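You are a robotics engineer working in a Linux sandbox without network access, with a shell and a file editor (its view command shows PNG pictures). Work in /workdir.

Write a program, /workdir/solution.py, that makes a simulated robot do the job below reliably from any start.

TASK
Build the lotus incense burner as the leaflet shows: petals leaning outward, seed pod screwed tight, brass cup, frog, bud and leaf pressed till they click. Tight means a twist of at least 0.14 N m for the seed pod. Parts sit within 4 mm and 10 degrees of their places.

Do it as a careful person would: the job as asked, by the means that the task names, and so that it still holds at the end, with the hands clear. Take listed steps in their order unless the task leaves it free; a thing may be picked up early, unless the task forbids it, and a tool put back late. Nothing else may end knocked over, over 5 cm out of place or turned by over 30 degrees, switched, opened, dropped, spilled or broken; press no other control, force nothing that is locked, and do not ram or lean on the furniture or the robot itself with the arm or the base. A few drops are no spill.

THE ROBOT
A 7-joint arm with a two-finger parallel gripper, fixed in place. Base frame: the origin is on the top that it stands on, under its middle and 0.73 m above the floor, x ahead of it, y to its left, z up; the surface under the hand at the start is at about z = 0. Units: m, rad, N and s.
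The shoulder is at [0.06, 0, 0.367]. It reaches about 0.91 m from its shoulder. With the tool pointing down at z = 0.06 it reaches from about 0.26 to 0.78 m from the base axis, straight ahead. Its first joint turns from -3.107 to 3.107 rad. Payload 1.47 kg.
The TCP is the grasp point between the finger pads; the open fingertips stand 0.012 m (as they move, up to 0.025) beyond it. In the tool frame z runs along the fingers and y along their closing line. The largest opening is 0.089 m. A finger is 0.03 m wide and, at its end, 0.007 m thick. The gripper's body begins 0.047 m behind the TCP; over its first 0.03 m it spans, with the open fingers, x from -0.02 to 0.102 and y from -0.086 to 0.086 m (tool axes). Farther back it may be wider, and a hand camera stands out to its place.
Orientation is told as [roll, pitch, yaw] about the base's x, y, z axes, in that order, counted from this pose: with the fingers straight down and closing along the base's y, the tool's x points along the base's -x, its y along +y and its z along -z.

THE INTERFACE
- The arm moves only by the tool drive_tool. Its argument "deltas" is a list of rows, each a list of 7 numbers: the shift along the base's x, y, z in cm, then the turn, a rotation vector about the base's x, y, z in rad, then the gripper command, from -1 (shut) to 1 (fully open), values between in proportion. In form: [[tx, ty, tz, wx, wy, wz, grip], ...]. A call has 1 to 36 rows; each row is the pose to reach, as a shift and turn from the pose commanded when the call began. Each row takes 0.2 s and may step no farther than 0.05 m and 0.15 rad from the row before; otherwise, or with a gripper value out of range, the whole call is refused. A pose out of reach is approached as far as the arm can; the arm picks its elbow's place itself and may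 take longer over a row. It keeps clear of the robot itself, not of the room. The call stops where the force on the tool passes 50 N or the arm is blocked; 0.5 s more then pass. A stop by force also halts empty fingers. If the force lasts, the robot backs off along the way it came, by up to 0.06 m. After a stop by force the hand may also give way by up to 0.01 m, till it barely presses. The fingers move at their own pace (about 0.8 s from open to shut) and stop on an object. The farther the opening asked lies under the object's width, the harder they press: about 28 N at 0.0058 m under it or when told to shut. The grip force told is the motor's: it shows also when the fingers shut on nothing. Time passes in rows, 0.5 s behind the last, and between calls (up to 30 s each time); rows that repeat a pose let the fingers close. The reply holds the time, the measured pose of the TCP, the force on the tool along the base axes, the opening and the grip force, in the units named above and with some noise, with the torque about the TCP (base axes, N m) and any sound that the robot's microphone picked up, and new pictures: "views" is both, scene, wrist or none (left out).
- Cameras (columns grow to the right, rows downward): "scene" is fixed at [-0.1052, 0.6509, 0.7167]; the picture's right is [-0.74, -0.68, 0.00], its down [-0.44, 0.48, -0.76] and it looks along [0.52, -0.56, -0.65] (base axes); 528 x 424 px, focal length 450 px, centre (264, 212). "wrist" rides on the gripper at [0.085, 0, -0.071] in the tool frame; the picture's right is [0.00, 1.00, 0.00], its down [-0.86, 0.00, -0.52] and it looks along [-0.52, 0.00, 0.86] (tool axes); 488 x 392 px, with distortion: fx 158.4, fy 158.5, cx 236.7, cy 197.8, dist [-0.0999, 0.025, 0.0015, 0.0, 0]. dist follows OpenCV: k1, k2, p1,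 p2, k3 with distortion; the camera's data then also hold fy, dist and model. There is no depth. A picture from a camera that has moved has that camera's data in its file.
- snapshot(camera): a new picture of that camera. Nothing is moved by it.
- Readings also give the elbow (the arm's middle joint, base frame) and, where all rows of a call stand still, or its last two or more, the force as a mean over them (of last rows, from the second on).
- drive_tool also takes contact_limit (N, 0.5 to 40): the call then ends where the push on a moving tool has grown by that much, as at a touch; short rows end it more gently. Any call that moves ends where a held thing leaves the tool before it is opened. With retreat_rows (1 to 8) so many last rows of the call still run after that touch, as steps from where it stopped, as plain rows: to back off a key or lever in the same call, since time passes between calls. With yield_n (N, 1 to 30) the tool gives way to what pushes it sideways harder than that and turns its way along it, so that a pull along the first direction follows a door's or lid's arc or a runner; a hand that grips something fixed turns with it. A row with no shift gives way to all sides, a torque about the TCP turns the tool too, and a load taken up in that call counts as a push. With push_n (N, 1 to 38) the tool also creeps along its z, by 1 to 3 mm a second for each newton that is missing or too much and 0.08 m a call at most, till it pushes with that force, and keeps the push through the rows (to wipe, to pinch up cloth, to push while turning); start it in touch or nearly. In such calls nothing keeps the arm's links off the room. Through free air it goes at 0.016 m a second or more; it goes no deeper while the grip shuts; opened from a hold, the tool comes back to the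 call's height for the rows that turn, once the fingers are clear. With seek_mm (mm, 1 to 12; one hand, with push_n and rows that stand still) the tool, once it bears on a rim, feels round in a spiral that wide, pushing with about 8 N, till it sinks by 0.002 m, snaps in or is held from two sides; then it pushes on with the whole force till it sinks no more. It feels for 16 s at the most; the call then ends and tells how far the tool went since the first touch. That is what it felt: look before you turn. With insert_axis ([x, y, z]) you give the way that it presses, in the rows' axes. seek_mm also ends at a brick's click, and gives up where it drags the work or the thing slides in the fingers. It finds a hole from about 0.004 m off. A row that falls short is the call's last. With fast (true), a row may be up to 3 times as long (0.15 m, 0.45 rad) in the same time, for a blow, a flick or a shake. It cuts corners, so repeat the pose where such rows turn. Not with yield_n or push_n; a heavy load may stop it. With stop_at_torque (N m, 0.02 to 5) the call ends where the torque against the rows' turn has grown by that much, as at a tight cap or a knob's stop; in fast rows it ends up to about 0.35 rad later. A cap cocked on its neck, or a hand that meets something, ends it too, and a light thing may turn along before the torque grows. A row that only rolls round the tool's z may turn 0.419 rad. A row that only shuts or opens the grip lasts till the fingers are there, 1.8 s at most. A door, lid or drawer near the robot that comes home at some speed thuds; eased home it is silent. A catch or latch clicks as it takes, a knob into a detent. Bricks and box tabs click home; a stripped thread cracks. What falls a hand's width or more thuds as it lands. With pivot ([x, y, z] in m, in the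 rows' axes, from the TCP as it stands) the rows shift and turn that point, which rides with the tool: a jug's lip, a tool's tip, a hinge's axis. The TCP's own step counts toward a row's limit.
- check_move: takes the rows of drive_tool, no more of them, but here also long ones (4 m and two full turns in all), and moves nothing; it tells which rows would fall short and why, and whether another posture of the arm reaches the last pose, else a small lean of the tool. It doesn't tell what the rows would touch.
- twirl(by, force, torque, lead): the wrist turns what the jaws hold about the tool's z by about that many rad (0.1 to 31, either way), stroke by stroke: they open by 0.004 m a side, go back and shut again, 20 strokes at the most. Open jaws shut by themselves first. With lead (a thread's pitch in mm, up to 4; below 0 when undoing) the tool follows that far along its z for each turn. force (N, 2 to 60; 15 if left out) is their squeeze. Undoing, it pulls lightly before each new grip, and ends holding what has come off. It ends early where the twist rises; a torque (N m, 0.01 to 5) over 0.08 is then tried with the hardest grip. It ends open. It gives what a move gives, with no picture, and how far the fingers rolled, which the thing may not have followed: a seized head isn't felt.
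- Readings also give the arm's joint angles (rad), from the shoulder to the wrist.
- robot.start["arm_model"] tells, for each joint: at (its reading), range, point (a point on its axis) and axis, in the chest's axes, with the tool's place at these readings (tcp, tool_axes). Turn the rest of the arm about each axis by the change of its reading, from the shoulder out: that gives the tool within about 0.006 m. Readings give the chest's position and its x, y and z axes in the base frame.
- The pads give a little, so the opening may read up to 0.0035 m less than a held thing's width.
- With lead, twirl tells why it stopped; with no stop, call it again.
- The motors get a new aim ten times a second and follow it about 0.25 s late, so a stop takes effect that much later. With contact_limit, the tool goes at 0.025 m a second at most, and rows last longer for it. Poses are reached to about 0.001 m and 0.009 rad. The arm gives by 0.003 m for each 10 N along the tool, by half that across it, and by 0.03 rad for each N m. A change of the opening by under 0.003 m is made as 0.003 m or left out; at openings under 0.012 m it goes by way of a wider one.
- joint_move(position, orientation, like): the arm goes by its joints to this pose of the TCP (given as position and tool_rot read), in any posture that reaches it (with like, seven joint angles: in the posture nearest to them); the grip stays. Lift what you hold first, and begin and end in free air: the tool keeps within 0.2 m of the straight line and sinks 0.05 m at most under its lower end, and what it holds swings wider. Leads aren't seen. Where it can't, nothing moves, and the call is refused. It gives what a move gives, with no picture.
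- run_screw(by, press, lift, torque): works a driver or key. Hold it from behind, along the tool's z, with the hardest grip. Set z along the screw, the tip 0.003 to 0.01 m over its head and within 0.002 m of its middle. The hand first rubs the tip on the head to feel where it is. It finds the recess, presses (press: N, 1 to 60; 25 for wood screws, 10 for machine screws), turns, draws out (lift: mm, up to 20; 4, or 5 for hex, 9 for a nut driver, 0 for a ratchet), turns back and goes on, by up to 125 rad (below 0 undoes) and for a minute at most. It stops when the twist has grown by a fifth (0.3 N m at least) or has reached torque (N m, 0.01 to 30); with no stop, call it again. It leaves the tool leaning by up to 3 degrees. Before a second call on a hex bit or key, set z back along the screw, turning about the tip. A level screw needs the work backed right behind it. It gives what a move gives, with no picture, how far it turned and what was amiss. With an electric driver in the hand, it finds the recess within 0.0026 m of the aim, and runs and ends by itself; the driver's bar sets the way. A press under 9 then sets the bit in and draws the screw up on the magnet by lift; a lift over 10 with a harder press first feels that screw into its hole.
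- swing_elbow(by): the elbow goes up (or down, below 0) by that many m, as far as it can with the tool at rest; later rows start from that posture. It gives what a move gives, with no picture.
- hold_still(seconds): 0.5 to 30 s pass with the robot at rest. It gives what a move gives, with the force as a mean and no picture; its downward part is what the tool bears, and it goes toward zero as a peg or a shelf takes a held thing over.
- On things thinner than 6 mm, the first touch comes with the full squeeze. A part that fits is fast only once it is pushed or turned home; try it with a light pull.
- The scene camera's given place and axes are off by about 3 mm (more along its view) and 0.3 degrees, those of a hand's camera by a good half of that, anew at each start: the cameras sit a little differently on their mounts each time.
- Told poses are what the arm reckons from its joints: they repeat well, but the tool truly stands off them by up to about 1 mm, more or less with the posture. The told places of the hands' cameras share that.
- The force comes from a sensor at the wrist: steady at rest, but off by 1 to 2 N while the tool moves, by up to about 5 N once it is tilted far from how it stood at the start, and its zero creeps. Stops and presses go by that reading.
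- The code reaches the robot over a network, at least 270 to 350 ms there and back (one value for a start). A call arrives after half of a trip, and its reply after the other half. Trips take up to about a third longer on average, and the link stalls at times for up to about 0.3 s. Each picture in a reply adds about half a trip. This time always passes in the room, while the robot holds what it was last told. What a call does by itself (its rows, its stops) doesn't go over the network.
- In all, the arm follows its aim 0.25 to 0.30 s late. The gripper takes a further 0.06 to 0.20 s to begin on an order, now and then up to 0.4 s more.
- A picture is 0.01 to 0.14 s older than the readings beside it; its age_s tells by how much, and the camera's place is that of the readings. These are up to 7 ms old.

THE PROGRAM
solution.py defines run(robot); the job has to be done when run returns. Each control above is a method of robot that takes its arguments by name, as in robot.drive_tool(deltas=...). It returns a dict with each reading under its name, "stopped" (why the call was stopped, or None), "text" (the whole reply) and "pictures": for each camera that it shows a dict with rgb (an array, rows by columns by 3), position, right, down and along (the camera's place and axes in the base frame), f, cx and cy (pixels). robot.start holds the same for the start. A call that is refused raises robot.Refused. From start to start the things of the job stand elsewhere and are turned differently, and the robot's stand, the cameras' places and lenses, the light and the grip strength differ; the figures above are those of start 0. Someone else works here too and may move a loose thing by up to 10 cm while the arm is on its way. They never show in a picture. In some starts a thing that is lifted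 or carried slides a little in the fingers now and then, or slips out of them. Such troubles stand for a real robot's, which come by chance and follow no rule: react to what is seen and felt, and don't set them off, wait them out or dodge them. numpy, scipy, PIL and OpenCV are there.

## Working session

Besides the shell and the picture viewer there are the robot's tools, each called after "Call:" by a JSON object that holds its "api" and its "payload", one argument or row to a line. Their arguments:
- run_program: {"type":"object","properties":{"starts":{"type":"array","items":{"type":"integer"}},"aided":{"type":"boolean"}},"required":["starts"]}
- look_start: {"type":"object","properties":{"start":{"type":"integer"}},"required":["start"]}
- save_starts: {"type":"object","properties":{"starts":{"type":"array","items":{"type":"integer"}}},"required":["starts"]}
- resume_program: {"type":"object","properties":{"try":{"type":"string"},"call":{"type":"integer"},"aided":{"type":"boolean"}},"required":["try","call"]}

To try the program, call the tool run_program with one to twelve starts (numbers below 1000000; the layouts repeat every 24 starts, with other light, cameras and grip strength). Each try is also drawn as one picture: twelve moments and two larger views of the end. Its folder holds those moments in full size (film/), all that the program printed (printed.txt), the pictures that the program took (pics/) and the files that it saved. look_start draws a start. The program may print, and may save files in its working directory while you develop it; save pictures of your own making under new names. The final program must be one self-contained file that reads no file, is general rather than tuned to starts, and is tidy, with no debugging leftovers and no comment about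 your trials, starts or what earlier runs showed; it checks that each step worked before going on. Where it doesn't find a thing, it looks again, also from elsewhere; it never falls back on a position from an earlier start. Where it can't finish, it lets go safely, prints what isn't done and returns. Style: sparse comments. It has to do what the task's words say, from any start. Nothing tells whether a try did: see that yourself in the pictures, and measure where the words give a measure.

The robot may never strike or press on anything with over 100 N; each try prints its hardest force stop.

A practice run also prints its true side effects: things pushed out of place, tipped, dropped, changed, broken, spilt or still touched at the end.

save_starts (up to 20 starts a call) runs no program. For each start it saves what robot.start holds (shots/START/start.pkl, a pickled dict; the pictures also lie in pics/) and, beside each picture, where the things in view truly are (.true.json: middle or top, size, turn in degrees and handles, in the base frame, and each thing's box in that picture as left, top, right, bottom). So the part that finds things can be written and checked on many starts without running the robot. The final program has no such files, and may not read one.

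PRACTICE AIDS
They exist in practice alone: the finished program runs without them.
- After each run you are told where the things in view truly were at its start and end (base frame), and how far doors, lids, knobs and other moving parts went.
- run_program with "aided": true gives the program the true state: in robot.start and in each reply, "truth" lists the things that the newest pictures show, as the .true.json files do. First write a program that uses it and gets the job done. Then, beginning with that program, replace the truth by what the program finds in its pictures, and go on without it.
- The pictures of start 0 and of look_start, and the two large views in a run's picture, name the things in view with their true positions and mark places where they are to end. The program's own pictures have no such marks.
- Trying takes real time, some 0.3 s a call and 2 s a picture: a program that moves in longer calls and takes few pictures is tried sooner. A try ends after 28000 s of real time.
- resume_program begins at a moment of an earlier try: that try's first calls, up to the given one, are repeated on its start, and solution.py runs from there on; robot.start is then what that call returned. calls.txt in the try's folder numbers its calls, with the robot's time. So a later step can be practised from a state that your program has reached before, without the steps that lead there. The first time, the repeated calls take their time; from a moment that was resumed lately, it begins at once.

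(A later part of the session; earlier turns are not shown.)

```bash
cd /workdir; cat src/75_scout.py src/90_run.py
```

```text
# ---------------------------------------------------------------- looking about

class Scout:
    """Takes the camera about and keeps the world up to date."""

    def __init__(self, hand):
        self.hand, self.lens = hand, Lens()
        self.world, self.clutter = World(hand.chain, self.lens), None

    def picture(self, reply=None):
        reply = reply or self.hand.drive([self.hand.aim], views='wrist')
        return View(reply['pictures']['wrist'], self.lens, self.hand.width)

    def look(self, target, eyes, space):
        return [self.picture()] if self.hand.face(target, eyes, space) else []

    def look_down(self, spot, height, space):
        out = (spot - self.hand.chain.foot) * LEVEL
        eye = self.hand.chain.foot + unit(out) * np.clip(norm(out), 0.28, 0.6) + height * UP
        return self.look(spot, eye, space) or self.look(spot, eye - 0.08 * unit(out) + 0.04 * UP, space)

    def look_round(self, target, space, turn=0.0):
        """Two close views from opposite sides."""
        out = heading(target - self.hand.chain.foot) + turn
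        views = []
        for side in (1, -1):
            for angles, radius, height in (((70, 90, 110), 0.11, 0.22), ((50, 90, 130, 155), 0.11, 0.28)):
                view = self.look(target, target + polar(out + side * np.multiply(angles, DEG), radius, height), space)
                if view:
                    views += view
                    break
        return views

    def sweep(self, spots, height, space):
        """Views down on the spots, which are given as seen from the dish toward the wall."""
        world, foot = self.world, self.hand.chain.foot
        spots = put(shift(world.dish.T[:3, 3]) @ yawed(heading(world.wall[:3, 0])), [(*spot, 0) for spot in spots])
        spots = spots[np.argsort(heading(spots - foot))][::1 if self.hand.q[0] < 0 else -1]
        return [view for spot in spots if 0.2 < norm(spot - foot) < 0.9 for view in self.look_down(spot, height, space)]

    def balance(self, views):
        self.lens.light = table_colour(views)
        for view in views:
            view.cache.clear()

    def survey(self):
        world, foot, space = self.world, self.hand.chain.foot, Space(self.hand.chain)
        views, T = [], None
        for angle in (0, 50, -50, 100, -100, 25, -25):
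            views += self.look_down(foot + polar(angle * DEG, 0.32), 0.42, space)
            if views:
                self.balance(views)
                T = world.find_dish(views, foot, 0.6)
            if T is not None:
                break
        else:
            raise Setback('the dish is nowhere to be seen')
        world.dish = Fixture(DISH, HUB, T)
        for angle, radius in ((40, 0.42), (0, 0.4), (-40, 0.42)):
            views += self.look_down(foot + polar(heading(T[:3, 3] - foot) + angle * DEG, radius), 0.41, space)
        self.balance(views)
        world.calibrate(views)
        world.find_leaflet(views)
        self.clutter = Clutter(world)
        space = self.clutter.space()
        views += self.sweep([(-0.16, 0.24), (-0.16, -0.24), (0.14, 0.3), (0.14, -0.3), (-0.12, 0.48), (-0.12, -0.48),
                             (0.18, 0.5), (0.18, -0.5)], 0.37, space)
        views += self.look_round(T[:3, 3] + 0.04 * UP, space)
        self.balance(views)
        world.calibrate(views)
        world.find_leaflet(views)
        world.racks = world.find_racks(views)
        for kind, count in ((POD, 1), (BUD, 1), (LEAF, 1), (FROG, 1), (PINK_PETAL, 5), (WHITE_PETAL, 5), (CUP, 1),
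                            (CONE, 1)):
            world.discover(kind, views, count)
            for view in views:
                view.cache.clear()
        self.clutter = Clutter(world)
        self.clutter.carve(views)
        return views

    def search_for(self, kind, near=None):
        """Looks for a missing part: about the place where it was lost, then all over, from other places each time."""
        world = self.world
        for attempt in range(-2 if near is not None else 0, 3):
            space = self.clutter.space()
            if attempt < 0:
                views = self.look_round(near * LEVEL + 0.05 * UP, space, attempt + 2)
                views += self.look_down(near * LEVEL, 0.34, space)
                found = views and world.discover(kind, views, 1, near, 0.25)
            else:
                spots = lattice((-0.2, 0.14), (-0.5, -0.28, 0, 0.28, 0.5)) + world.random.uniform(-0.07, 0.07, (10, 2))
                views = self.sweep(spots, world.random.uniform(0.3, 0.38), space)
                found = views and world.discover(kind, views, 1)
            if found:
                self.clutter.carve(views)
                return
        raise Setback(f'the {kind.name} is nowhere to be seen')

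    def find_again(self, fixture):
        world = self.world
        views = self.look_round(fixture.T[:3, 3] + 0.08 * UP, self.clutter.space(), world.random.uniform(-0.4, 0.4))
        if self.see_fixture(fixture, views, True) > 0.6:
            return
        if fixture is world.dish:
            T = world.find_dish(views, fixture.T[:3, 3], 0.2)
        else:
            T = next((rack.T for rack in world.find_racks(views) if rack.shape is fixture.shape), None)
        if T is not None:
            world.move_fixture(fixture, T)
            self.see_fixture(fixture, views, True)

    def see_fixture(self, fixture, views, wide=False):
        """Locates the dish or a rack anew; tells how well it fits, or 0.5 where too little of it shows."""
        flat = shift(fixture.T[:3, 3] * LEVEL) @ yawed(heading(fixture.T[:3, 0]))
        for slide, spin, reaches in ((4 * MM, 0.03, (5, 3, 2, 1.5)), (1 * MM, 0.006, (2.5, 2, 1.5)))[not wide:]:
            T, visible, support = fit(fixture.edges, flat, spread(flat, slide, 0.7 * MM, 0.002, spin), views, reaches,
                                      self.world.covers(), slack=(0.02 if len(views) == 1 else 0.25) * MM)
            if visible > 25:
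                break
        if support > 0.35 and visible > 4:
            self.world.move_fixture(fixture, T)
        return support if visible > 25 else 0.5

    def update(self, part, views):
        """Finds a loose part anew in the views; if it isn't about where it was, the world forgets it."""
        world = self.world
        seen = world.refine(part.kind, part.T, spread(part.T, 3 * MM, 1 * MM, 0.05, 0.15), views, (3, 3, 2, 1.5), part)
        if seen.merit < 0.8:
            seen = world.search(part.kind, part.heart, views, 3 * MM, part.T, part)
        if seen.merit < 0.8 and norm(seen.heart - part.heart) > 5 * MM:
            seen = world.search(part.kind, seen.heart, views, 4 * MM, seen.T, part)
        site, part.is_slotted = world.slot_of(seen) or part.left_at, False
        if site:
            placed = self.measure(seen, site, views, part)
            if placed.merit > seen.merit - 0.06:
                seen, part.is_slotted = placed, not part.kind.spins
        if seen.merit < 0.5 and (seen.support < 0.62 or part.kind is PINK_PETAL):
            world.parts.remove(part)
            world.discover(part.kind, views, 1, part.heart, 0.16)
            return False
        part.T, part.merit, part.site = seen.T, seen.merit, None
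        return True

    def inspect(self, part):
        """Looks closely at a part and its neighbours; returns the views."""
        world, place = self.world, part.heart
        views = self.look_round(place, self.clutter.space(), 0.5 * (part.troubles - 1))
        if not views:
            raise Setback(f'no view of the {part.kind.name}')
        site = world.slot_of(part) or part.left_at
        if site:
            self.see_fixture(site.fixture, views, True)
        if not self.update(part, views):
            raise Setback(f'the {part.kind.name} is not where it was')
        for other in world.loose():
            if other is not part and norm(other.heart - place) < 0.1 and len(nearest_views(views, other.heart, 2)) > 1:
                self.update(other, views)
        self.clutter.carve(views)
        return views

    def measure(self, seen, site, views, but):
        """The part as the views show it, if it is taken to stand at the site with its heart as seen."""
        T = site.T @ shift(0, 0, np.clip((inv(site.T) @ seen.T)[2, 3], 0, site.depth))
        if seen.kind in (BUD, LEAF):
            T = T @ pose(np.cross(UP, unit(put(inv(T), seen.heart))))
        doubt = spread(T, 0.8 * MM, 2 * MM, *((0.07, 0.1) if seen.kind.spins else (0.03, 0.012)))
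        return self.world.refine(seen.kind, T, doubt, views, (4, 3, 2, 1.5), but)
# ---------------------------------------------------------------- the job

TWIST = 0.19
# Kind, seats in the dish, depth of the fit, greatest lean of the hand, what makes it fast.
STEPS = ((POD, [shift(0, 0, 41 * MM)], 14, 10, Worker.screw),
         (CUP, [shift(0, 0, 76.5 * MM)], 6.3, 25, Worker.press),
         (PINK_PETAL, PINK_SEATS, 13, 70, None),
         (WHITE_PETAL, WHITE_SEATS, 13, 70, None),
         (FROG, [shift(np.multiply((*PEG, 12), MM)) @ yawed(np.pi)], 8, 33, Worker.press),
         (BUD, [shift(np.multiply((*PINK_SOCKET, 10.5), MM))], 14.5, 45, Worker.press),
         (LEAF, [shift(np.multiply((*GREEN_SOCKET, 10.5), MM))], 14.5, 45, Worker.press),
         (CONE, [shift(0, 0, 88 * MM)], 7.5, 33, None))


def is_sunk(T, firmly):
    return T[2, 3] < (5 if firmly else 3) * MM


class Step:
    """One step of the leaflet; sites are the seats that are still empty, clicks those heard before it."""

    def __init__(self, dish, clicks, kind, seats, depth, lean, fasten):
        self.kind, self.clicks, self.lean, self.fasten = kind, clicks, lean * DEG, fasten
        self.sites = [Site(dish, seat, depth * MM) for seat in seats]
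        self.grips = [Grips(kind, *hold) for hold in kind.holds]
        self.patience, self.has_searched = 20 + 8 * len(seats), False
        self.loose = {POD: 7, CUP: 4.6, FROG: 4.5, BUD: 8, LEAF: 8}.get(kind, 3.5) * MM

    def is_in(self, T, firmly):
        """Whether a held part, at that pose against its site after a light or firm push, may be let go."""
        return T[2, 3] < (self.loose if firmly or self.kind is POD else 2.8 * MM)

    def site_at(self, T):
        """The empty site at which a part in that pose sits, or is ready to be made fast."""
        for site in self.sites:
            off = inv(site.T) @ T
            if (norm(off[:2, 3]) < 2.5 * MM and -3 * MM < off[2, 3] < self.loose + bool(self.fasten) * MM
                    and tilt_of(off) < (18 if self.fasten else 8) * DEG
                    and (self.kind.round or abs(heading(off[:3, 0])) < 9 * DEG)):
                return site
        return None


class Job(Worker):
    def choose(self, step):
        """The handiest part for the step."""
        world = self.world
        if len(world.loose(step.kind)) < (1 if step.has_searched else len(step.sites)):
            try:
                self.scout.search_for(step.kind)
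            except Setback:
                step.has_searched, step.patience = True, step.patience - 6
                raise

        def rank(part):
            is_in_way = norm((part.heart - world.dish.T[:3, 3]) * LEVEL) < 0.12
            return (not step.site_at(part.T), part.troubles - 2 * is_in_way, part.merit < 0.6, tilt_of(part.T) > 0.2,
                    -part.merit)
        return min(world.loose(step.kind), key=rank)

    def take(self, step):
        """Picks up a part and returns the plan for it, unless it has to be freed first or is at its site already."""
        part, other, self.disturbed = self.choose(step), self.disturbed, None
        if other is not part and other in self.world.loose():
            self.scout.inspect(other)
            return None
        part.troubles += 1
        views = self.scout.inspect(part)
        planner, site = Planner(self.scout.clutter, step, part, self.hand.q), step.site_at(part.T)
        if site and (part.troubles % 4 or step.kind is POD):
            if step.fasten and self.hand.clicks == step.clicks:
                step.fasten(self, planner, views)
            return self.tick(step, part, site)
        plan = planner.plan()
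        if plan is None or plan.cost > 9:
            if any(other.troubles < part.troubles for other in self.world.loose(step.kind)):
                return None
            if (plan is None or part.troubles % 4 == 0) and tilt_of(part.T) > 0.2 and self.free(planner, views):
                return None
        if plan is None:
            if part.merit < 0.6 and part.troubles > 1:
                self.world.parts.remove(part)
            raise Setback(f'no grip on the {part.kind.name}')
        self.tool = plan.take[0]
        self.pick(part, plan, views)
        is_as_planned = norm(np.cross(self.held.in_tool[:3, 1], (0, 1, 0))) < 0.1 or part.kind.spins
        return plan if is_as_planned and not self.is_loosely_held() else None

    def free(self, planner, views):
        """Moves a hemmed-in part toward the open, if there is a way; every third time a drag comes first."""
        means = [(planner.shove, self.shove), (planner.drag, self.drag)]
        for find, move in means[::1 if planner.part.troubles % 3 else -1]:
            reach = find()
            if reach:
                self.tool = reach[0]
                move(planner.part, views, *reach)
                return True
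        return False

    def tick(self, step, part, site):
        part.site, part.left_at, part.T = site, None, site.T
        step.sites.remove(site)

    def advance(self, step):
        """Takes one part one move on toward the dish."""
        world, scout, self.tool = self.world, self.scout, None
        if self.held:
            self.see_held(scout.picture())
            held, planner = self.held, Planner(scout.clutter, step, self.held.part, self.hand.q)
            plan = planner.replan(held.grips, held.in_tool, held.failures > 1 or self.is_loosely_held())
            if plan is None:
                return self.put_aside(step)
        else:
            plan = self.take(step)
            if plan is None:
                return
        held, part, site, self.tool = self.held, self.held.part, plan.site, plan.leave[0]
        self.bring(site, *plan.leave)
        if site.fixture is None:
            part.troubles -= 1
            return self.lay_down(self.steer(site.T))
        final = site.fixture is world.dish
        self.insert(site, step.is_in if final else is_sunk)
        part.T = part.T if final and step.fasten else site.T
        part.left_at, part.troubles = site, 0 if final else part.troubles - 1
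        view = self.let_go((4.5 if final else 8) * MM)
        if not final:
            part.site = site
        elif not step.fasten:
            scout.see_fixture(site.fixture, [view], True)
            seen = scout.measure(part, site, [view], part)
            if seen.support > 0.65 and held.support > 0.5 and step.site_at(seen.T) is site:
                self.tick(step, part, site)

    def put_aside(self, step):
        """Sets the held part down on a free spot, whichever way up it is."""
        hand, held, scout = self.hand, self.held, self.scout
        space = scout.clutter.space(held.part)
        spots = Planner(scout.clutter, step, held.part, hand.q).spots(3)
        if not spots:
            raise Setback('no free spot')
        turns = yawed(np.arange(0, 360, 30) * DEG) @ frame(TOOL_DOWN, (0, 0, 0))
        T = (pose(at=spots)[:, None] @ turns).reshape(-1, 4, 4)
        T = shift((max(hand.load[:, 2].max(), fingertip(hand.width)) + 0.08) * UP) @ T
        q, cost = space.postures(T, hand.q)
        hand.travel(T[cost.argmin()], q[cost.argmin()], space)
        self.lay_down(shift(-0.08 * UP) @ hand.aim)

    def recover(self):
        """Gets the hand clear, and looks for a part that has slipped out."""
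        hand, held = self.hand, self.held
        hand.aim = hand.at
        if self.has_slipped():
            place, self.held, hand.load = put(hand.at @ held.in_tool, held.part.kind.heart), None, np.zeros((0, 3))
            self.world.parts.remove(held.part)
            hand.move(shift(0.05 * UP) @ hand.aim @ shift(0, 0, -0.02), 0.04)
            return self.scout.search_for(held.part.kind, place)
        self.world.snags += [] if self.tool is None else [self.tool]
        if hand.at[2, 3] < 0.2:
            hand.move(hand.aim @ shift(0, 0, 0 if held else -0.03), 0.03)
            hand.move(shift(0.06 * UP) @ hand.aim, 0.03)

    def finish(self, step):
        while step.sites:
            step.patience -= 1
            if step.patience < 0:
                if self.held:
                    with suppress(Setback):
                        self.put_aside(step)
                raise Setback(f'the {step.kind.name} and the steps after it')
            try:
                self.advance(step)
            except Setback as setback:
                print(f'{step.kind.name}: {setback}')
                with suppress(Setback):
                    self.recover()

    def review(self, steps):
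        """Looks the dish over; a part that merely stands in its seat, and is not seen there, is to be done again."""
        world, scout = self.world, self.scout
        views = scout.look_round(world.dish.T[:3, 3] + 0.06 * UP, scout.clutter.space())
        if len(views) < 2 or scout.see_fixture(world.dish, views, True) < 0.35:
            return
        for step in steps:
            for part in [p for p in world.parts if p.kind is step.kind and world.is_built_in(p) and not step.fasten]:
                seen = scout.measure(part, part.site, views, part)
                if seen.support < 0.45 and seen.visible > 15:
                    step.sites.append(part.site)
                    part.site, step.patience = None, max(step.patience, 15)
                    scout.update(part, views)

    def build(self):
        self.scout.survey()
        steps = []
        for row in STEPS:
            steps.append(Step(self.world.dish, self.hand.clicks, *row))
            self.finish(steps[-1])
            if not steps[-1].fasten:
                self.review(steps)
                for step in steps:
                    self.finish(step)
        self.hand.move(shift(0.06 * UP) @ self.hand.aim)


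def run(robot):
    try:
        Job(robot).build()
    except Setback as setback:
        print(f'Not done: {setback}.')
```

```bash
cd /workdir; cat src/25_parts.py src/30_view.py
```

```text
# ---------------------------------------------------------------- the parts

TOP, WOOD, GLAZE, KHAKI, WHITE, PINK, PALE, BRASS, LIME, MOSS, GREEN, BROWN, TEAK, YELLOW = range(14)
# Hue and its tolerance in degrees, range of saturation, range of brightness; all against the table top.
PAINTS = {TOP: (0, 90, 0, 0.05, -0.5, 0.25), WOOD: (-63, 5, 0.17, 0.33, -0.5, 0.5),
          GLAZE: (-157, 9, 0.2, 0.6, -0.7, 0.5), KHAKI: (-80, 3, 0.17, 0.45, -0.7, 0.6),
          WHITE: (90, 90, 0, 0.12, 0.36, 2), PINK: (23, 14, 0.2, 0.9, -0.8, 2), PALE: (40, 55, 0.08, 0.7, -0.5, 2),
          BRASS: (-72, 8, 0.42, 2, -1.7, 1), LIME: (-95, 4, 0.35, 2, -0.9, 0.8),
          MOSS: (-113, 6, 0.22, 0.5, -0.9, 0.5), GREEN: (-122, 6, 0.45, 1.2, -0.9, 0.6),
          BROWN: (-23, 10, 0.11, 0.36, -2, -0.4), TEAK: (-48, 14, 0.08, 0.45, -1.2, 0.3),
          YELLOW: (-72, 8, 0.42, 2, 0.1, 1)}
RACK_TOP = 20 * MM
TAB = 13 * MM
PINK_SEATS = yawed((180 + 72 * np.arange(5)) * DEG) @ shift(25.5 * MM, 0, 41 * MM)
WHITE_SEATS = yawed(72 * np.arange(5) * DEG) @ shift(46 * MM, 0, 27 * MM)
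GREEN_SOCKET, PINK_SOCKET, PEG = (76.05, 55.25), (76.05, -55.25), (-88, 0)


def ring_marks(at, radius, z, count):
    outward = polar(np.arange(count) * 2 * np.pi / count)
    return list(np.stack([(outward * radius + (*at, z)) * MM, -outward], 1))


def slot_marks(seats, width):
    edge = [((s * 3, u * width, 0), (-s, 0, 0)) for s in (1, -1) for u in np.linspace(-0.33, 0.33, 5)]
    edge += [((u, s * width / 2, 0), (0, -s, 0)) for s in (1, -1) for u in (-0.8, 0.8)]
    return [(put(T, np.multiply(at, MM)), T[:3, :3] @ out) for T in seats for at, out in edge]


def socket(at):
    return lathe([(11.5, 13), (9.8, 24.5), (9.3, 25), (0, 25)], 24, at=at)


HUB = Shape((lathe([(57.1, 14), (57.1, 25.5), (56.6, 26.5), (55.6, 27), (35, 27), (35, 39.5), (34.5, 40.5),
                    (33.5, 41), (3.8, 41), (3.8, 55), (0, 55)], 96), KHAKI),
            (socket(GREEN_SOCKET), GREEN), (socket(PINK_SOCKET), PINK),
            (lathe([(2.9, 10), (2.9, 20), (0, 20)], 12, at=PEG), BRASS),
            marks=slot_marks(PINK_SEATS, 12) + slot_marks(WHITE_SEATS, 16)
            + ring_marks(GREEN_SOCKET, 3.8, 25, 8) + ring_marks(PINK_SOCKET, 3.8, 25, 8), lowest=16.5 * MM)
DISH = Shape((lathe([(116, 0), (120, 14), (114, 15), (100, 11), (58, 10)], 120, 4), GLAZE),
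             *zip(HUB.meshes, HUB.paints))
PINK_SLOTS = pose(at=np.array([(-75, -68, 20), (-75, 0, 20), (-75, 68, 20), (-5, -34, 20), (-5, 34, 20)]) * MM)
WHITE_SLOTS = pose(at=np.array([(-75, -74, 20), (-75, 0, 20), (-75, 74, 20), (0, -37, 20), (0, 37, 20)]) * MM)
PINK_HOLE, WHITE_HOLE = (75, -50), (80, 70)
PINK_RACK, WHITE_RACK = (Shape((slab(210, 220, 0, 20, (70, 70, 4)), WOOD), lowest=15 * MM,
                               marks=slot_marks(slots, width) + ring_marks(hole, 3.8, 20, 8))
                         for slots, width, hole in ((PINK_SLOTS, 12, PINK_HOLE), (WHITE_SLOTS, 16, WHITE_HOLE)))
PLATE = Shape((slab(280, 350, 0, 100) + (0, 0.04, 0), TOP))
LEAFLET = Shape((put(pitched(28.5 * DEG), slab(3, 420, 0, 301, (1, 50, 40))), WHITE))


class Kind:
    """A sort of part. Its z points up in the finished burner.

    holds are (x, z, width across y) of the places to grip it: the first to fit it, the second only to turn it over.
    lies are the tilts at which it rests; stem is how deep it stands in a rack.
    """

    def __init__(self, name, shape, holds, lies, stem=0.0, spins=True, round=True):
        self.name, self.shape, self.spins, self.round = name, shape, spins, round and spins
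        self.holds = [(np.array([x, 0, z]) * MM, width * MM) for x, z, width in holds]
        self.hold, self.stem, self.lies = self.holds[0][0], stem * MM, np.multiply(lies, DEG)
        self.heart = shape.meshes[0].reshape(-1, 3).mean(0)

    def resting(self, tilt, height=0.0):
        """Its pose at that tilt on a flat top, with the heart over the origin."""
        T = pitched(tilt) @ shift(-self.heart)
        return shift(0, 0, height - put(T, self.shape.hull)[:, 2].min()) @ T

    def rests(self, height):
        """Its poses at rest at that height, the commonest first; a stem or tab may stand in a hole."""
        standing = [self.resting(0, height - self.stem)] if self.stem and height else []
        return standing + [self.resting(tilt, height) for tilt in self.lies]


PINK_PETAL = Kind('pink petal', Shape(
    (blade(22.5, (-1.6, 53.1), (-0.3, 0.9, 2.5, 3.7, 3.4, 1.5, -0.4, -1.7), (5.7, 9.7, 14.6, 17.4, 15, 9.3, 4.4, 1.2),
           (0.4, 1.4, 3.5, 4.9, 3.4, 1.1, 0.2, 0), (4.9, 4.8, 4.7, 4.5, 4.2, 3.9, 3.6, 1.7)), PINK),
    (slab(5.7, 11.75, -13, 0.4), KHAKI), tint=(PALE, -5, 22)),
    [(6.8, 19, 34), (0, -8.5, 11.7)], (69, -113), 12.4, spins=False)
WHITE_PETAL = Kind('white petal', Shape(
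    (blade(39, (-2.1, 58.4), (0.1, 1.5, 3.8, 6.1, 6.5, 4.7, 2.3, 0.5), (7.2, 12.3, 18.2, 22.8, 21.8, 14.2, 6.7, 1.5),
           (0.5, 1.9, 4.8, 7.9, 6.2, 1.7, 0.2, 0), (4.9, 4.9, 4.8, 4.7, 4.5, 4.3, 4.2, 2.1)), WHITE),
    (slab(5.8, 15.7, -13, 0.5), KHAKI), tint=(PALE, 40, 50)),
    [(15.5, 21.3, 45.5), (0, -8.5, 15.7)], (51.5, -128), 12.4, spins=False)
POD = Kind('seed pod', Shape(
    (lathe([(0, 0), (10.4, 0), (11.6, 13), (18.6, 27.3), (18.6, 41.1), (18.1, 41.8), (9.2, 41.8), (9.2, 28), (0, 28)],
           40), LIME), marks=ring_marks((0, 0), 9.2, 41.8, 16)), [(0, 35, 37), (0, 7, 22.5)], (0, 73, 180))
CUP = Kind('brass cup', Shape(
    (lathe([(0, 0), (7.6, 0), (8, 0.6), (8.4, 16.5), (9.1, 17.5), (9.1, 18.6), (8.8, 19), (7, 19), (7, 11.5),
            (0, 11.5)], step=1.5), BRASS),
    marks=ring_marks((0, 0), 7, 19, 14)), [(0, 15, 18), (0, 4, 17.5)], (0, 90, 180))
CONE = Kind('incense cone', Shape(
    (lathe([(0, 0), (6.2, 0), (5.9, 18.6), (3.3, 26.9), (1, 33.5), (0, 34)], 24, 1.5), BROWN)), [(0, 16, 12)], (0, 90))
FROG = Kind('frog', Shape(
    (lathe([(0, 0), (15.8, 0), (16.9, 1.8), (16.9, 10.8), (15.4, 12.4), (0, 12.7)], 40), MOSS),
    (egg((-1.7, 0, 24.1), (13, 7, 5.2), -18), MOSS), (egg((6.1, 0, 29.7), (7.8, 3.4, 3), -9), MOSS),
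    *[(egg((x, side * y, z), radii, pitch), MOSS) for side in (1, -1) for x, y, z, radii, pitch in
      ((7.4, 3.7, 32.3, 0.9, 0), (-6.9, 9.9, 20.8, (6.7, 0.8, 0.8), -55), (6.1, 7.3, 19.7, (1.7, 1.9, 7), -13))]),
    [(0, 8.3, 33.8)], (0, 100, -100), round=False)
BUD = Kind('bud', Shape(
    (lathe([(0, 87.5), (7.7, 88.2), (11.9, 92.8), (13.1, 99.5), (12, 105.9), (8.8, 114.1), (1.4, 123), (0, 123.2)]),
     PINK), (lathe([(0, 0), (2.3, 0), (3, 87.5)], 16, 2.5), BRASS)), [(0, 99, 26), (0, 55, 5.6)], (84,), 17)
LEAF = Kind('leaf', Shape(
    (lathe([(0, 74.6), (3.7, 74.6), (22.4, 79.6), (26.9, 83), (27.2, 88), (26.5, 91), (0, 90)], 48), GREEN),
    (lathe([(0, 0), (2.7, 0), (3.1, 9), (3.7, 74.6)], 16, 2.5), BRASS)),
    [(0, 86, 54), (0, 45, 6.8)], (74, 180), 17)
CUP_REVERSED = about(CUP.shape.centre, (np.pi, 0, 0))
RACK_PLACES = {PINK_RACK: (PINK_PETAL, PINK_SLOTS, PINK_HOLE), WHITE_RACK: (WHITE_PETAL, WHITE_SLOTS, WHITE_HOLE)}

# ---------------------------------------------------------------- seeing

class Lens:
    """What all pictures share: the camera's true seat, the colour of the light and the leaflet's board."""

    def __init__(self):
        self.correction = np.eye(4)
        self.light = np.ones(3)
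        self.board = None


class View:
    def __init__(self, picture, lens, opening):
        self.lens, self.opening = lens, opening
        self.rgb = picture['rgb']
        self.told = frame(np.stack([picture[k] for k in ('right', 'down', 'along')], 1), picture['position'])
        self.focal = np.array([picture['f'], picture.get('fy', picture['f'])])
        self.centre = np.array([picture['cx'], picture['cy']])
        self.dist = np.array(picture.get('dist', np.zeros(5)), float)
        self.nudge = np.eye(4)
        self.cache = {}

    @property
    def T(self):
        return self.told @ self.lens.correction @ self.nudge

    def kept(self, name, make):
        if name not in self.cache:
            self.cache[name] = make()
        return self.cache[name]

    def project(self, local):
        k1, k2, p1, p2, _ = self.dist.tolist()
        depth = np.maximum(local[..., 2], 1e-3)
        x, y = np.clip(local[..., 0] / depth, -3, 3), np.clip(local[..., 1] / depth, -3, 3)
        r2 = x * x + y * y
        gain = 1 + r2 * (k1 + k2 * r2) + 2 * (p1 * y + p2 * x)
        return np.stack([x * gain + p2 * r2, y * gain + p1 * r2], -1) * self.focal + self.centre

    def pixels(self, points):
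        return self.project(put(inv(self.T), points))

    def rays(self, pixels):
        matrix = np.array([[self.focal[0], 0, self.centre[0]], [0, self.focal[1], self.centre[1]], [0, 0, 1]])
        flat = cv2.undistortPoints(np.array(pixels, float).reshape(-1, 1, 2), matrix, self.dist)[:, 0]
        return unit(np.c_[flat, np.ones(len(flat))]) @ self.T[:3, :3].T

    def inside(self, pixels, margin=0):
        return ((pixels >= margin) & (pixels <= np.array(self.rgb.shape[1::-1]) - 1 - margin)).all(-1)

    def read(self, image, pixels):
        """The image's values at the nearest pixels, or at its border."""
        index = np.round(pixels).astype('i4')
        return image[np.clip(index[..., 1], 0, image.shape[0] - 1), np.clip(index[..., 0], 0, image.shape[1] - 1)]

    def hand_mask(self):
        """Where the picture shows the hand, or ends."""
        def make():
            mask = np.zeros(self.rgb.shape[:2], 'u1')
            to_camera = inv(CAMERA @ self.lens.correction)
            blocks = hand_blocks(self.opening, self.opening)[:5]
            for (x0, x1, y0, y1, z), back in zip(blocks, np.r_[blocks[1:4, 4] - 2 * MM, -0.075, -0.09]):
                for side in (1, -1):
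                    corners = lattice((x0, x1), np.linspace(y0, y1, 4) * side, np.linspace(back, z, 4))
                    corners = self.project(put(to_camera, corners))
                    cv2.fillConvexPoly(mask, cv2.convexHull(np.round(corners).astype('i4')), 1)
            mask[:3], mask[:, 0], mask[:, -1], mask[int(0.79 * len(mask)):] = 1, 1, 1, 1
            return cv2.dilate(mask, np.ones((3, 3), 'u1')) > 0
        return self.kept('hand', make)

    def shows(self, points, pixels, margin=0.04):
        """Whether the points are clear of the hand and of the leaflet with its printed parts."""
        free = ~self.read(self.hand_mask(), pixels)
        if self.lens.board is not None:
            eye, local = put(inv(self.lens.board), self.T[:3, 3]), put(inv(self.lens.board), points)
            hit = eye + (local - eye) * (eye[0] / (eye[0] - local[..., :1] + 1e-9))
            printed = (np.abs(hit[..., 1]) < 0.215) & (np.abs(hit[..., 2] - 0.153) < 0.152)
            free = free & ~(printed & (local[..., 0] * np.sign(eye[0]) < margin))
        return free

    def tones(self):
        """Per pixel two log colour ratios and the log brightness, all against the table top's."""
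        def make():
            logs = np.log(cv2.GaussianBlur(self.rgb.astype('f4'), (0, 0), 0.6) / self.lens.light.astype('f4') + 0.08)
            red, blue, level = logs[..., 0] - logs[..., 1], logs[..., 2] - logs[..., 1], logs.mean(-1)
            plain = (np.hypot(red, blue) < 0.08) & (np.abs(level) < 0.7) & ~self.hand_mask()
            small = (slice(None, None, 4),) * 2
            weight, around = plain[small].astype('f4'), 0.08
            for _ in range(3):
                total = cv2.GaussianBlur(weight, (0, 0), 7) + 0.02
                around = (cv2.GaussianBlur(weight * level[small], (0, 0), 7) + 0.02 * np.mean(around)) / total
                weight = plain[small] / (1 + ((level[small] - around) / 0.12) ** 4)
            return np.dstack([red, blue, level - cv2.resize(around, level.shape[::-1])])
        return self.kept('tones', make)

    def paint(self, paint, blur=0.0):
        """How much each pixel looks like that paint, from 0 to 1."""
        def make():
            if blur:
                return cv2.GaussianBlur(self.paint(paint), (0, 0), blur)
            red, blue, level = np.moveaxis(self.tones(), -1, 0)
            hue, slack, low, high, dim, bright = PAINTS[paint]
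            strength = np.hypot(red, blue)
            off = np.abs((np.arctan2(blue, red) - hue * DEG + np.pi) % (2 * np.pi) - np.pi)
            misfit = np.square(np.maximum(off - slack * DEG, 0) * strength / (0.015 + 0.06 * strength)) * (slack < 90)
            misfit += np.square((strength - np.clip(strength, low, high)) / (0.02 + 0.18 * low))
            misfit += np.square((level - np.clip(level, dim, bright)) / 0.09)
            return np.exp(-0.5 * misfit).astype('f4')
        return self.kept((paint, blur), make)

    def edges(self, at, normal, reach):
        """Offset along each normal of the nearest clear edge, and how clear it is."""
        steps = np.arange(-reach - 2, reach + 2.01, 0.5)
        line, side = at[:, None] + steps[:, None] * normal[:, None], normal[:, None, ::-1] * (0.7, -0.7)
        image = self.kept('image', lambda: self.rgb.astype('f4') * np.float32(110 / self.lens.light))
        profile = sum(cv2.remap(image, (line + s * side).astype('f4'), None, cv2.INTER_CUBIC,
                                borderMode=cv2.BORDER_REPLICATE) for s in (-1, 0, 1)) / 3
        slope, steps = profile[:, 2:] - profile[:, :-2], steps[2:-2]
        grey = slope.mean(-1, keepdims=True)
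        strength = np.sqrt(grey[..., 0] ** 2 + 3 * ((slope - grey) ** 2).sum(-1))
        left, peak, right = strength[:, :-2], strength[:, 1:-1], strength[:, 2:]
        merit = (peak >= right) & (peak > left) & (np.abs(steps) <= reach)
        merit = merit * np.sqrt(peak) * np.minimum(peak / 8, 1) * np.exp(-0.6 * (steps / reach) ** 2)
        best = merit.argmax(1)
        left, peak, right = (a[np.arange(len(at)), best] for a in (left, peak, right))
        offset = steps[best] + 0.25 * (left - right) / np.minimum(left - 2 * peak + right, -1e-6)
        found = merit.max(1) > 0
        return offset * found, np.clip((peak - 2) / 12, 0, 1) * found


def twist(x):
    return pose(x[3:], x[:3])


def spread(T, slide, lift, tip, spin):
    """Covariance of a pose, in its own axes, from deviations along and about the level and upright axes."""
    axes = np.kron(np.eye(2), T[:3, :3])
    return axes.T @ np.diag(np.square([slide, slide, lift, tip, tip, spin])) @ axes


def fit(shape, T, prior, views, reaches, covers=(), ground=None, slack=0.25 * MM, calibrate=False):
    """Fits a shape's edges to the views, past the covers (shape, pose) and above the ground.

    Each view may be nudged by the slack, and may show the shape swollen by a part of a pixel.
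    Returns the pose, the length of the visible outline and the share of it that lies on edges.
    """
    if not views:
        return T, 0.0, 0.0
    size = 12 + 7 * len(views)
    lens, start, seat = views[0].lens, T, views[0].lens.correction
    stiffness = np.diag(1 / np.square(np.r_[np.ones(6), np.repeat((2 * MM, 0.004) if calibrate else (1e-7, 1e-7), 3),
                                            np.tile([slack] * 3 + [2.5 * slack] * 3 + [0.35], len(views))]))
    stiffness[:6, :6] = inv(prior)
    x, visible, support = np.zeros(size), 0.0, 0.0
    masks = [cover_masks(view, covers, put(T, shape.centre), shape.size) for view in views]
    for reach in reaches:
        rows, misses, weights, visible, support = [], [], [], 0.0, 0.0
        for k, (view, mask) in enumerate(zip(views, masks)):
            points, normal, length = shape.outline(view, T)
            world, first = put(T, points), 12 + 7 * k
            at, depth = view.pixels(world), norm(world - view.T[:3, 3], axis=1)
            seen = view.shows(world, at) & (view.read(mask, at) > depth)
            if ground:
                seen &= ~sunk(world, ground)
            if seen.sum() < 4:
                continue
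            points, normal, length, world, at = (a[seen] for a in (points, normal, length, world, at))
            miss, clear = view.edges(at + x[first + 6] * normal, normal, reach)
            pull = np.stack([((view.pixels(world + d) - at) * normal).sum(1) for d in np.eye(3) * 1e-5], 1) * 1e5
            row = np.zeros((len(at), size))
            own, held = pull @ T[:3, :3], pull @ view.T[:3, :3]
            row[:, :6] = np.hstack([own, np.cross(points, own)])
            row[:, 6:12] = -np.hstack([held, np.cross(put(inv(view.T), world), held)])
            row[:, first:first + 6], row[:, first + 6] = row[:, 6:12], 1
            rows.append(row), misses.append(miss), weights.append(length * clear)
            visible += length.sum()
        if not rows:
            break
        J, miss, weight, step = np.vstack(rows), np.concatenate(misses), np.concatenate(weights), np.zeros(size)
        for scale in np.maximum(reach * np.array([0.8, 0.4, 0.25, 0.25]), 0.35):
            trust = weight / (1 + ((miss - J @ step) / scale) ** 2) ** 1.5 / 0.45 ** 2
            step = np.linalg.solve(J.T @ (trust[:, None] * J) + stiffness, J.T @ (trust * miss) - stiffness @ x)
        x += step
        support = (weight * np.exp(-((miss - J @ step) / 0.7) ** 2)).sum() / visible
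        T, lens.correction = start @ twist(x[:6]), seat @ twist(x[6:12]) if calibrate else seat
        for view, nudge in zip(views, x[12:].reshape(-1, 7)):
            view.nudge = twist(nudge[:6])
    for view in views:
        view.nudge = np.eye(4)
    return T, visible, support


def drift(shape, A, B, view):
    """By how many pixels the shape's visible outline differs between two poses."""
    points, normal, length = shape.outline(view, A)
    at = view.pixels(put(A, points))
    moved = ((view.pixels(put(B, points)) - at) * normal).sum(1)
    weight = length * view.shows(put(A, points), at)
    return np.sqrt((weight * moved ** 2).sum() / (weight.sum() + 1e-9))


def sunk(points, ground):
    height = ground(points)
    return (height > 0) & (points[..., 2] < height + 1 * MM)


def cover_masks(view, covers, centre, size):
    """Per pixel the distance from which on something is hidden by the covers."""
    depth, eye = np.full(view.rgb.shape[:2], 9.0, 'f4'), view.T[:3, 3]
    for shape, T in covers:
        middle = put(T, shape.centre)
        if norm(np.cross(middle - eye, unit(centre - eye))) < shape.size + size:
            mask = cv2.dilate(shape.draw(view, T, np.zeros(depth.shape, 'u1')), np.ones((5, 5), 'u1')) > 0
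            depth[mask] = np.minimum(depth[mask], norm(middle - eye) - 0.3 * shape.size)
    return depth


def likeness(shape, poses, views, blur, ground=None):
    """For each pose the seen area that has the shape's paints less that which has not, and the seen area."""
    points, normals, area, paints = shape.spots[:, :3], shape.spots[:, 3:6], shape.spots[:, 6], shape.spots[:, 7]
    area = area / area.sum()
    if ground:
        area = area * ~sunk(put(poses, points), ground)
    score, total = np.zeros(len(poses)), np.full(len(poses), 1e-6)
    for view in views:
        T = (inv(view.T) @ poses).astype('f4')
        local = put(T, points)
        facing = -(normals @ np.swapaxes(T[:, :3, :3], 1, 2) * unit(local)).sum(-1)
        at = view.project(local)
        weight = area * np.maximum(facing, 0) * ~view.read(view.hand_mask(), at) / len(views)
        for paint in set(shape.paints):
            i = paints == paint
            score += (weight[:, i] * (1.5 * view.read(view.paint(paint, blur), at[:, i]) - 0.5)).sum(1)
        total += weight.sum(1)
    return score, total


def is_yellow(points, views):
    """Whether what looks like brass at the points is too bright for it."""
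    brass, yellow = (sum(v.read(v.paint(paint), v.pixels(points)).sum() for v in views) for paint in (BRASS, YELLOW))
    return yellow > 0.4 * brass


def drawn(view, things):
    mask = np.zeros(view.rgb.shape[:2], 'u1')
    for shape, T in things:
        if put(inv(view.T) @ T, shape.centre)[2] > 0.04:
            shape.draw(view, T, mask)
    return mask


def halo(shape, T, view, covers):
    """How much of the shape's main paint lies just outside its outline."""
    points, normal, length = shape.outline(view, T)
    at = view.pixels(put(T, points)) + 2.5 * normal
    length = length * (view.read(cover_masks(view, covers, put(T, shape.centre), shape.size), at) > 8)
    outside = view.read(drawn(view, [(shape, T)]), at) == 0
    return (length * outside * view.read(view.paint(shape.paints[0]), at)).sum() / (length.sum() + 1e-9)


def climb(merit, poses, pivot, steps, random, keep=24):
    """Improves the best of the poses by random steps (shift, turn) about their pivot; the best come first."""
    values = merit(poses, 0)
    for stage, (slide, turn) in enumerate(steps):
        order = np.argsort(-values)[:max(keep, 3 * keep >> stage)]
        poses, count = poses[order], len(order)
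        moves = pose(random.normal(size=(count, 14, 3)) * turn, random.normal(size=(count, 14, 3)) * slide)
        moves[:, 0] = np.eye(4)
        centres = pose(at=put(poses, [pivot]))
        tries = centres @ moves @ inv(centres) @ poses[:, None]
        values = merit(tries.reshape(-1, 4, 4), stage / len(steps)).reshape(count, -1)
        poses, values = tries[np.arange(count), values.argmax(1)], values.max(1)
    return poses[np.argsort(-values)]


def nearest_views(views, point, count):
    """The nearest views that show the point, from different sides."""
    views = [v for v in views if v.shows(point, v.pixels(point)) and v.inside(v.pixels(point), 12)]
    chosen = []
    for view in sorted(views, key=lambda v: norm(v.T[:3, 3] - point)):
        if all(unit(view.T[:3, 3] - point) @ unit(v.T[:3, 3] - point) < 0.985 for v in chosen):
            chosen.append(view)
    return chosen[:count]


def votes(views, paint, points, size, known=()):
    """How well the views agree on a patch of that paint and about that size at the points, known things aside."""
    score, total = np.zeros(len(points)), np.zeros(len(points))
    for view in views:
        at, far = view.pixels(points), norm(points - view.T[:3, 3], axis=1)
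        taken = drawn(view, [(shape, T) for shape, T in known if paint in shape.paints])
        image = view.paint(paint) * (1 - cv2.dilate(taken, np.ones((3, 3), 'u1')))
        blur = max(0.25 * size * view.focal[0] / (view.T[2, 3] + 0.05), 0.6)
        patch = cv2.GaussianBlur(image, (0, 0), blur) - cv2.GaussianBlur(image, (0, 0), 4 * blur)
        weight = view.shows(points, at) * np.minimum(0.4 / far, 1.2) ** 3
        score += weight * view.read(patch, at)
        total += weight
    return score / (total + 0.6)


def table_colour(views):
    """The colour of the top, as the commonest dull colour in the views."""
    colours = np.vstack([view.rgb[4:220:3, ::3].reshape(-1, 3) for view in views]) + 1.0
    ratios = np.log(colours[:, ::2] / colours[:, 1:2])
    mode = np.median(ratios, 0)
    for _ in range(8):
        near = norm(ratios - mode, axis=1) < 0.06
        mode = np.median(ratios[near], 0)
    return np.median(colours[near, 1]) * np.exp([mode[0], 0, mode[1]])
```

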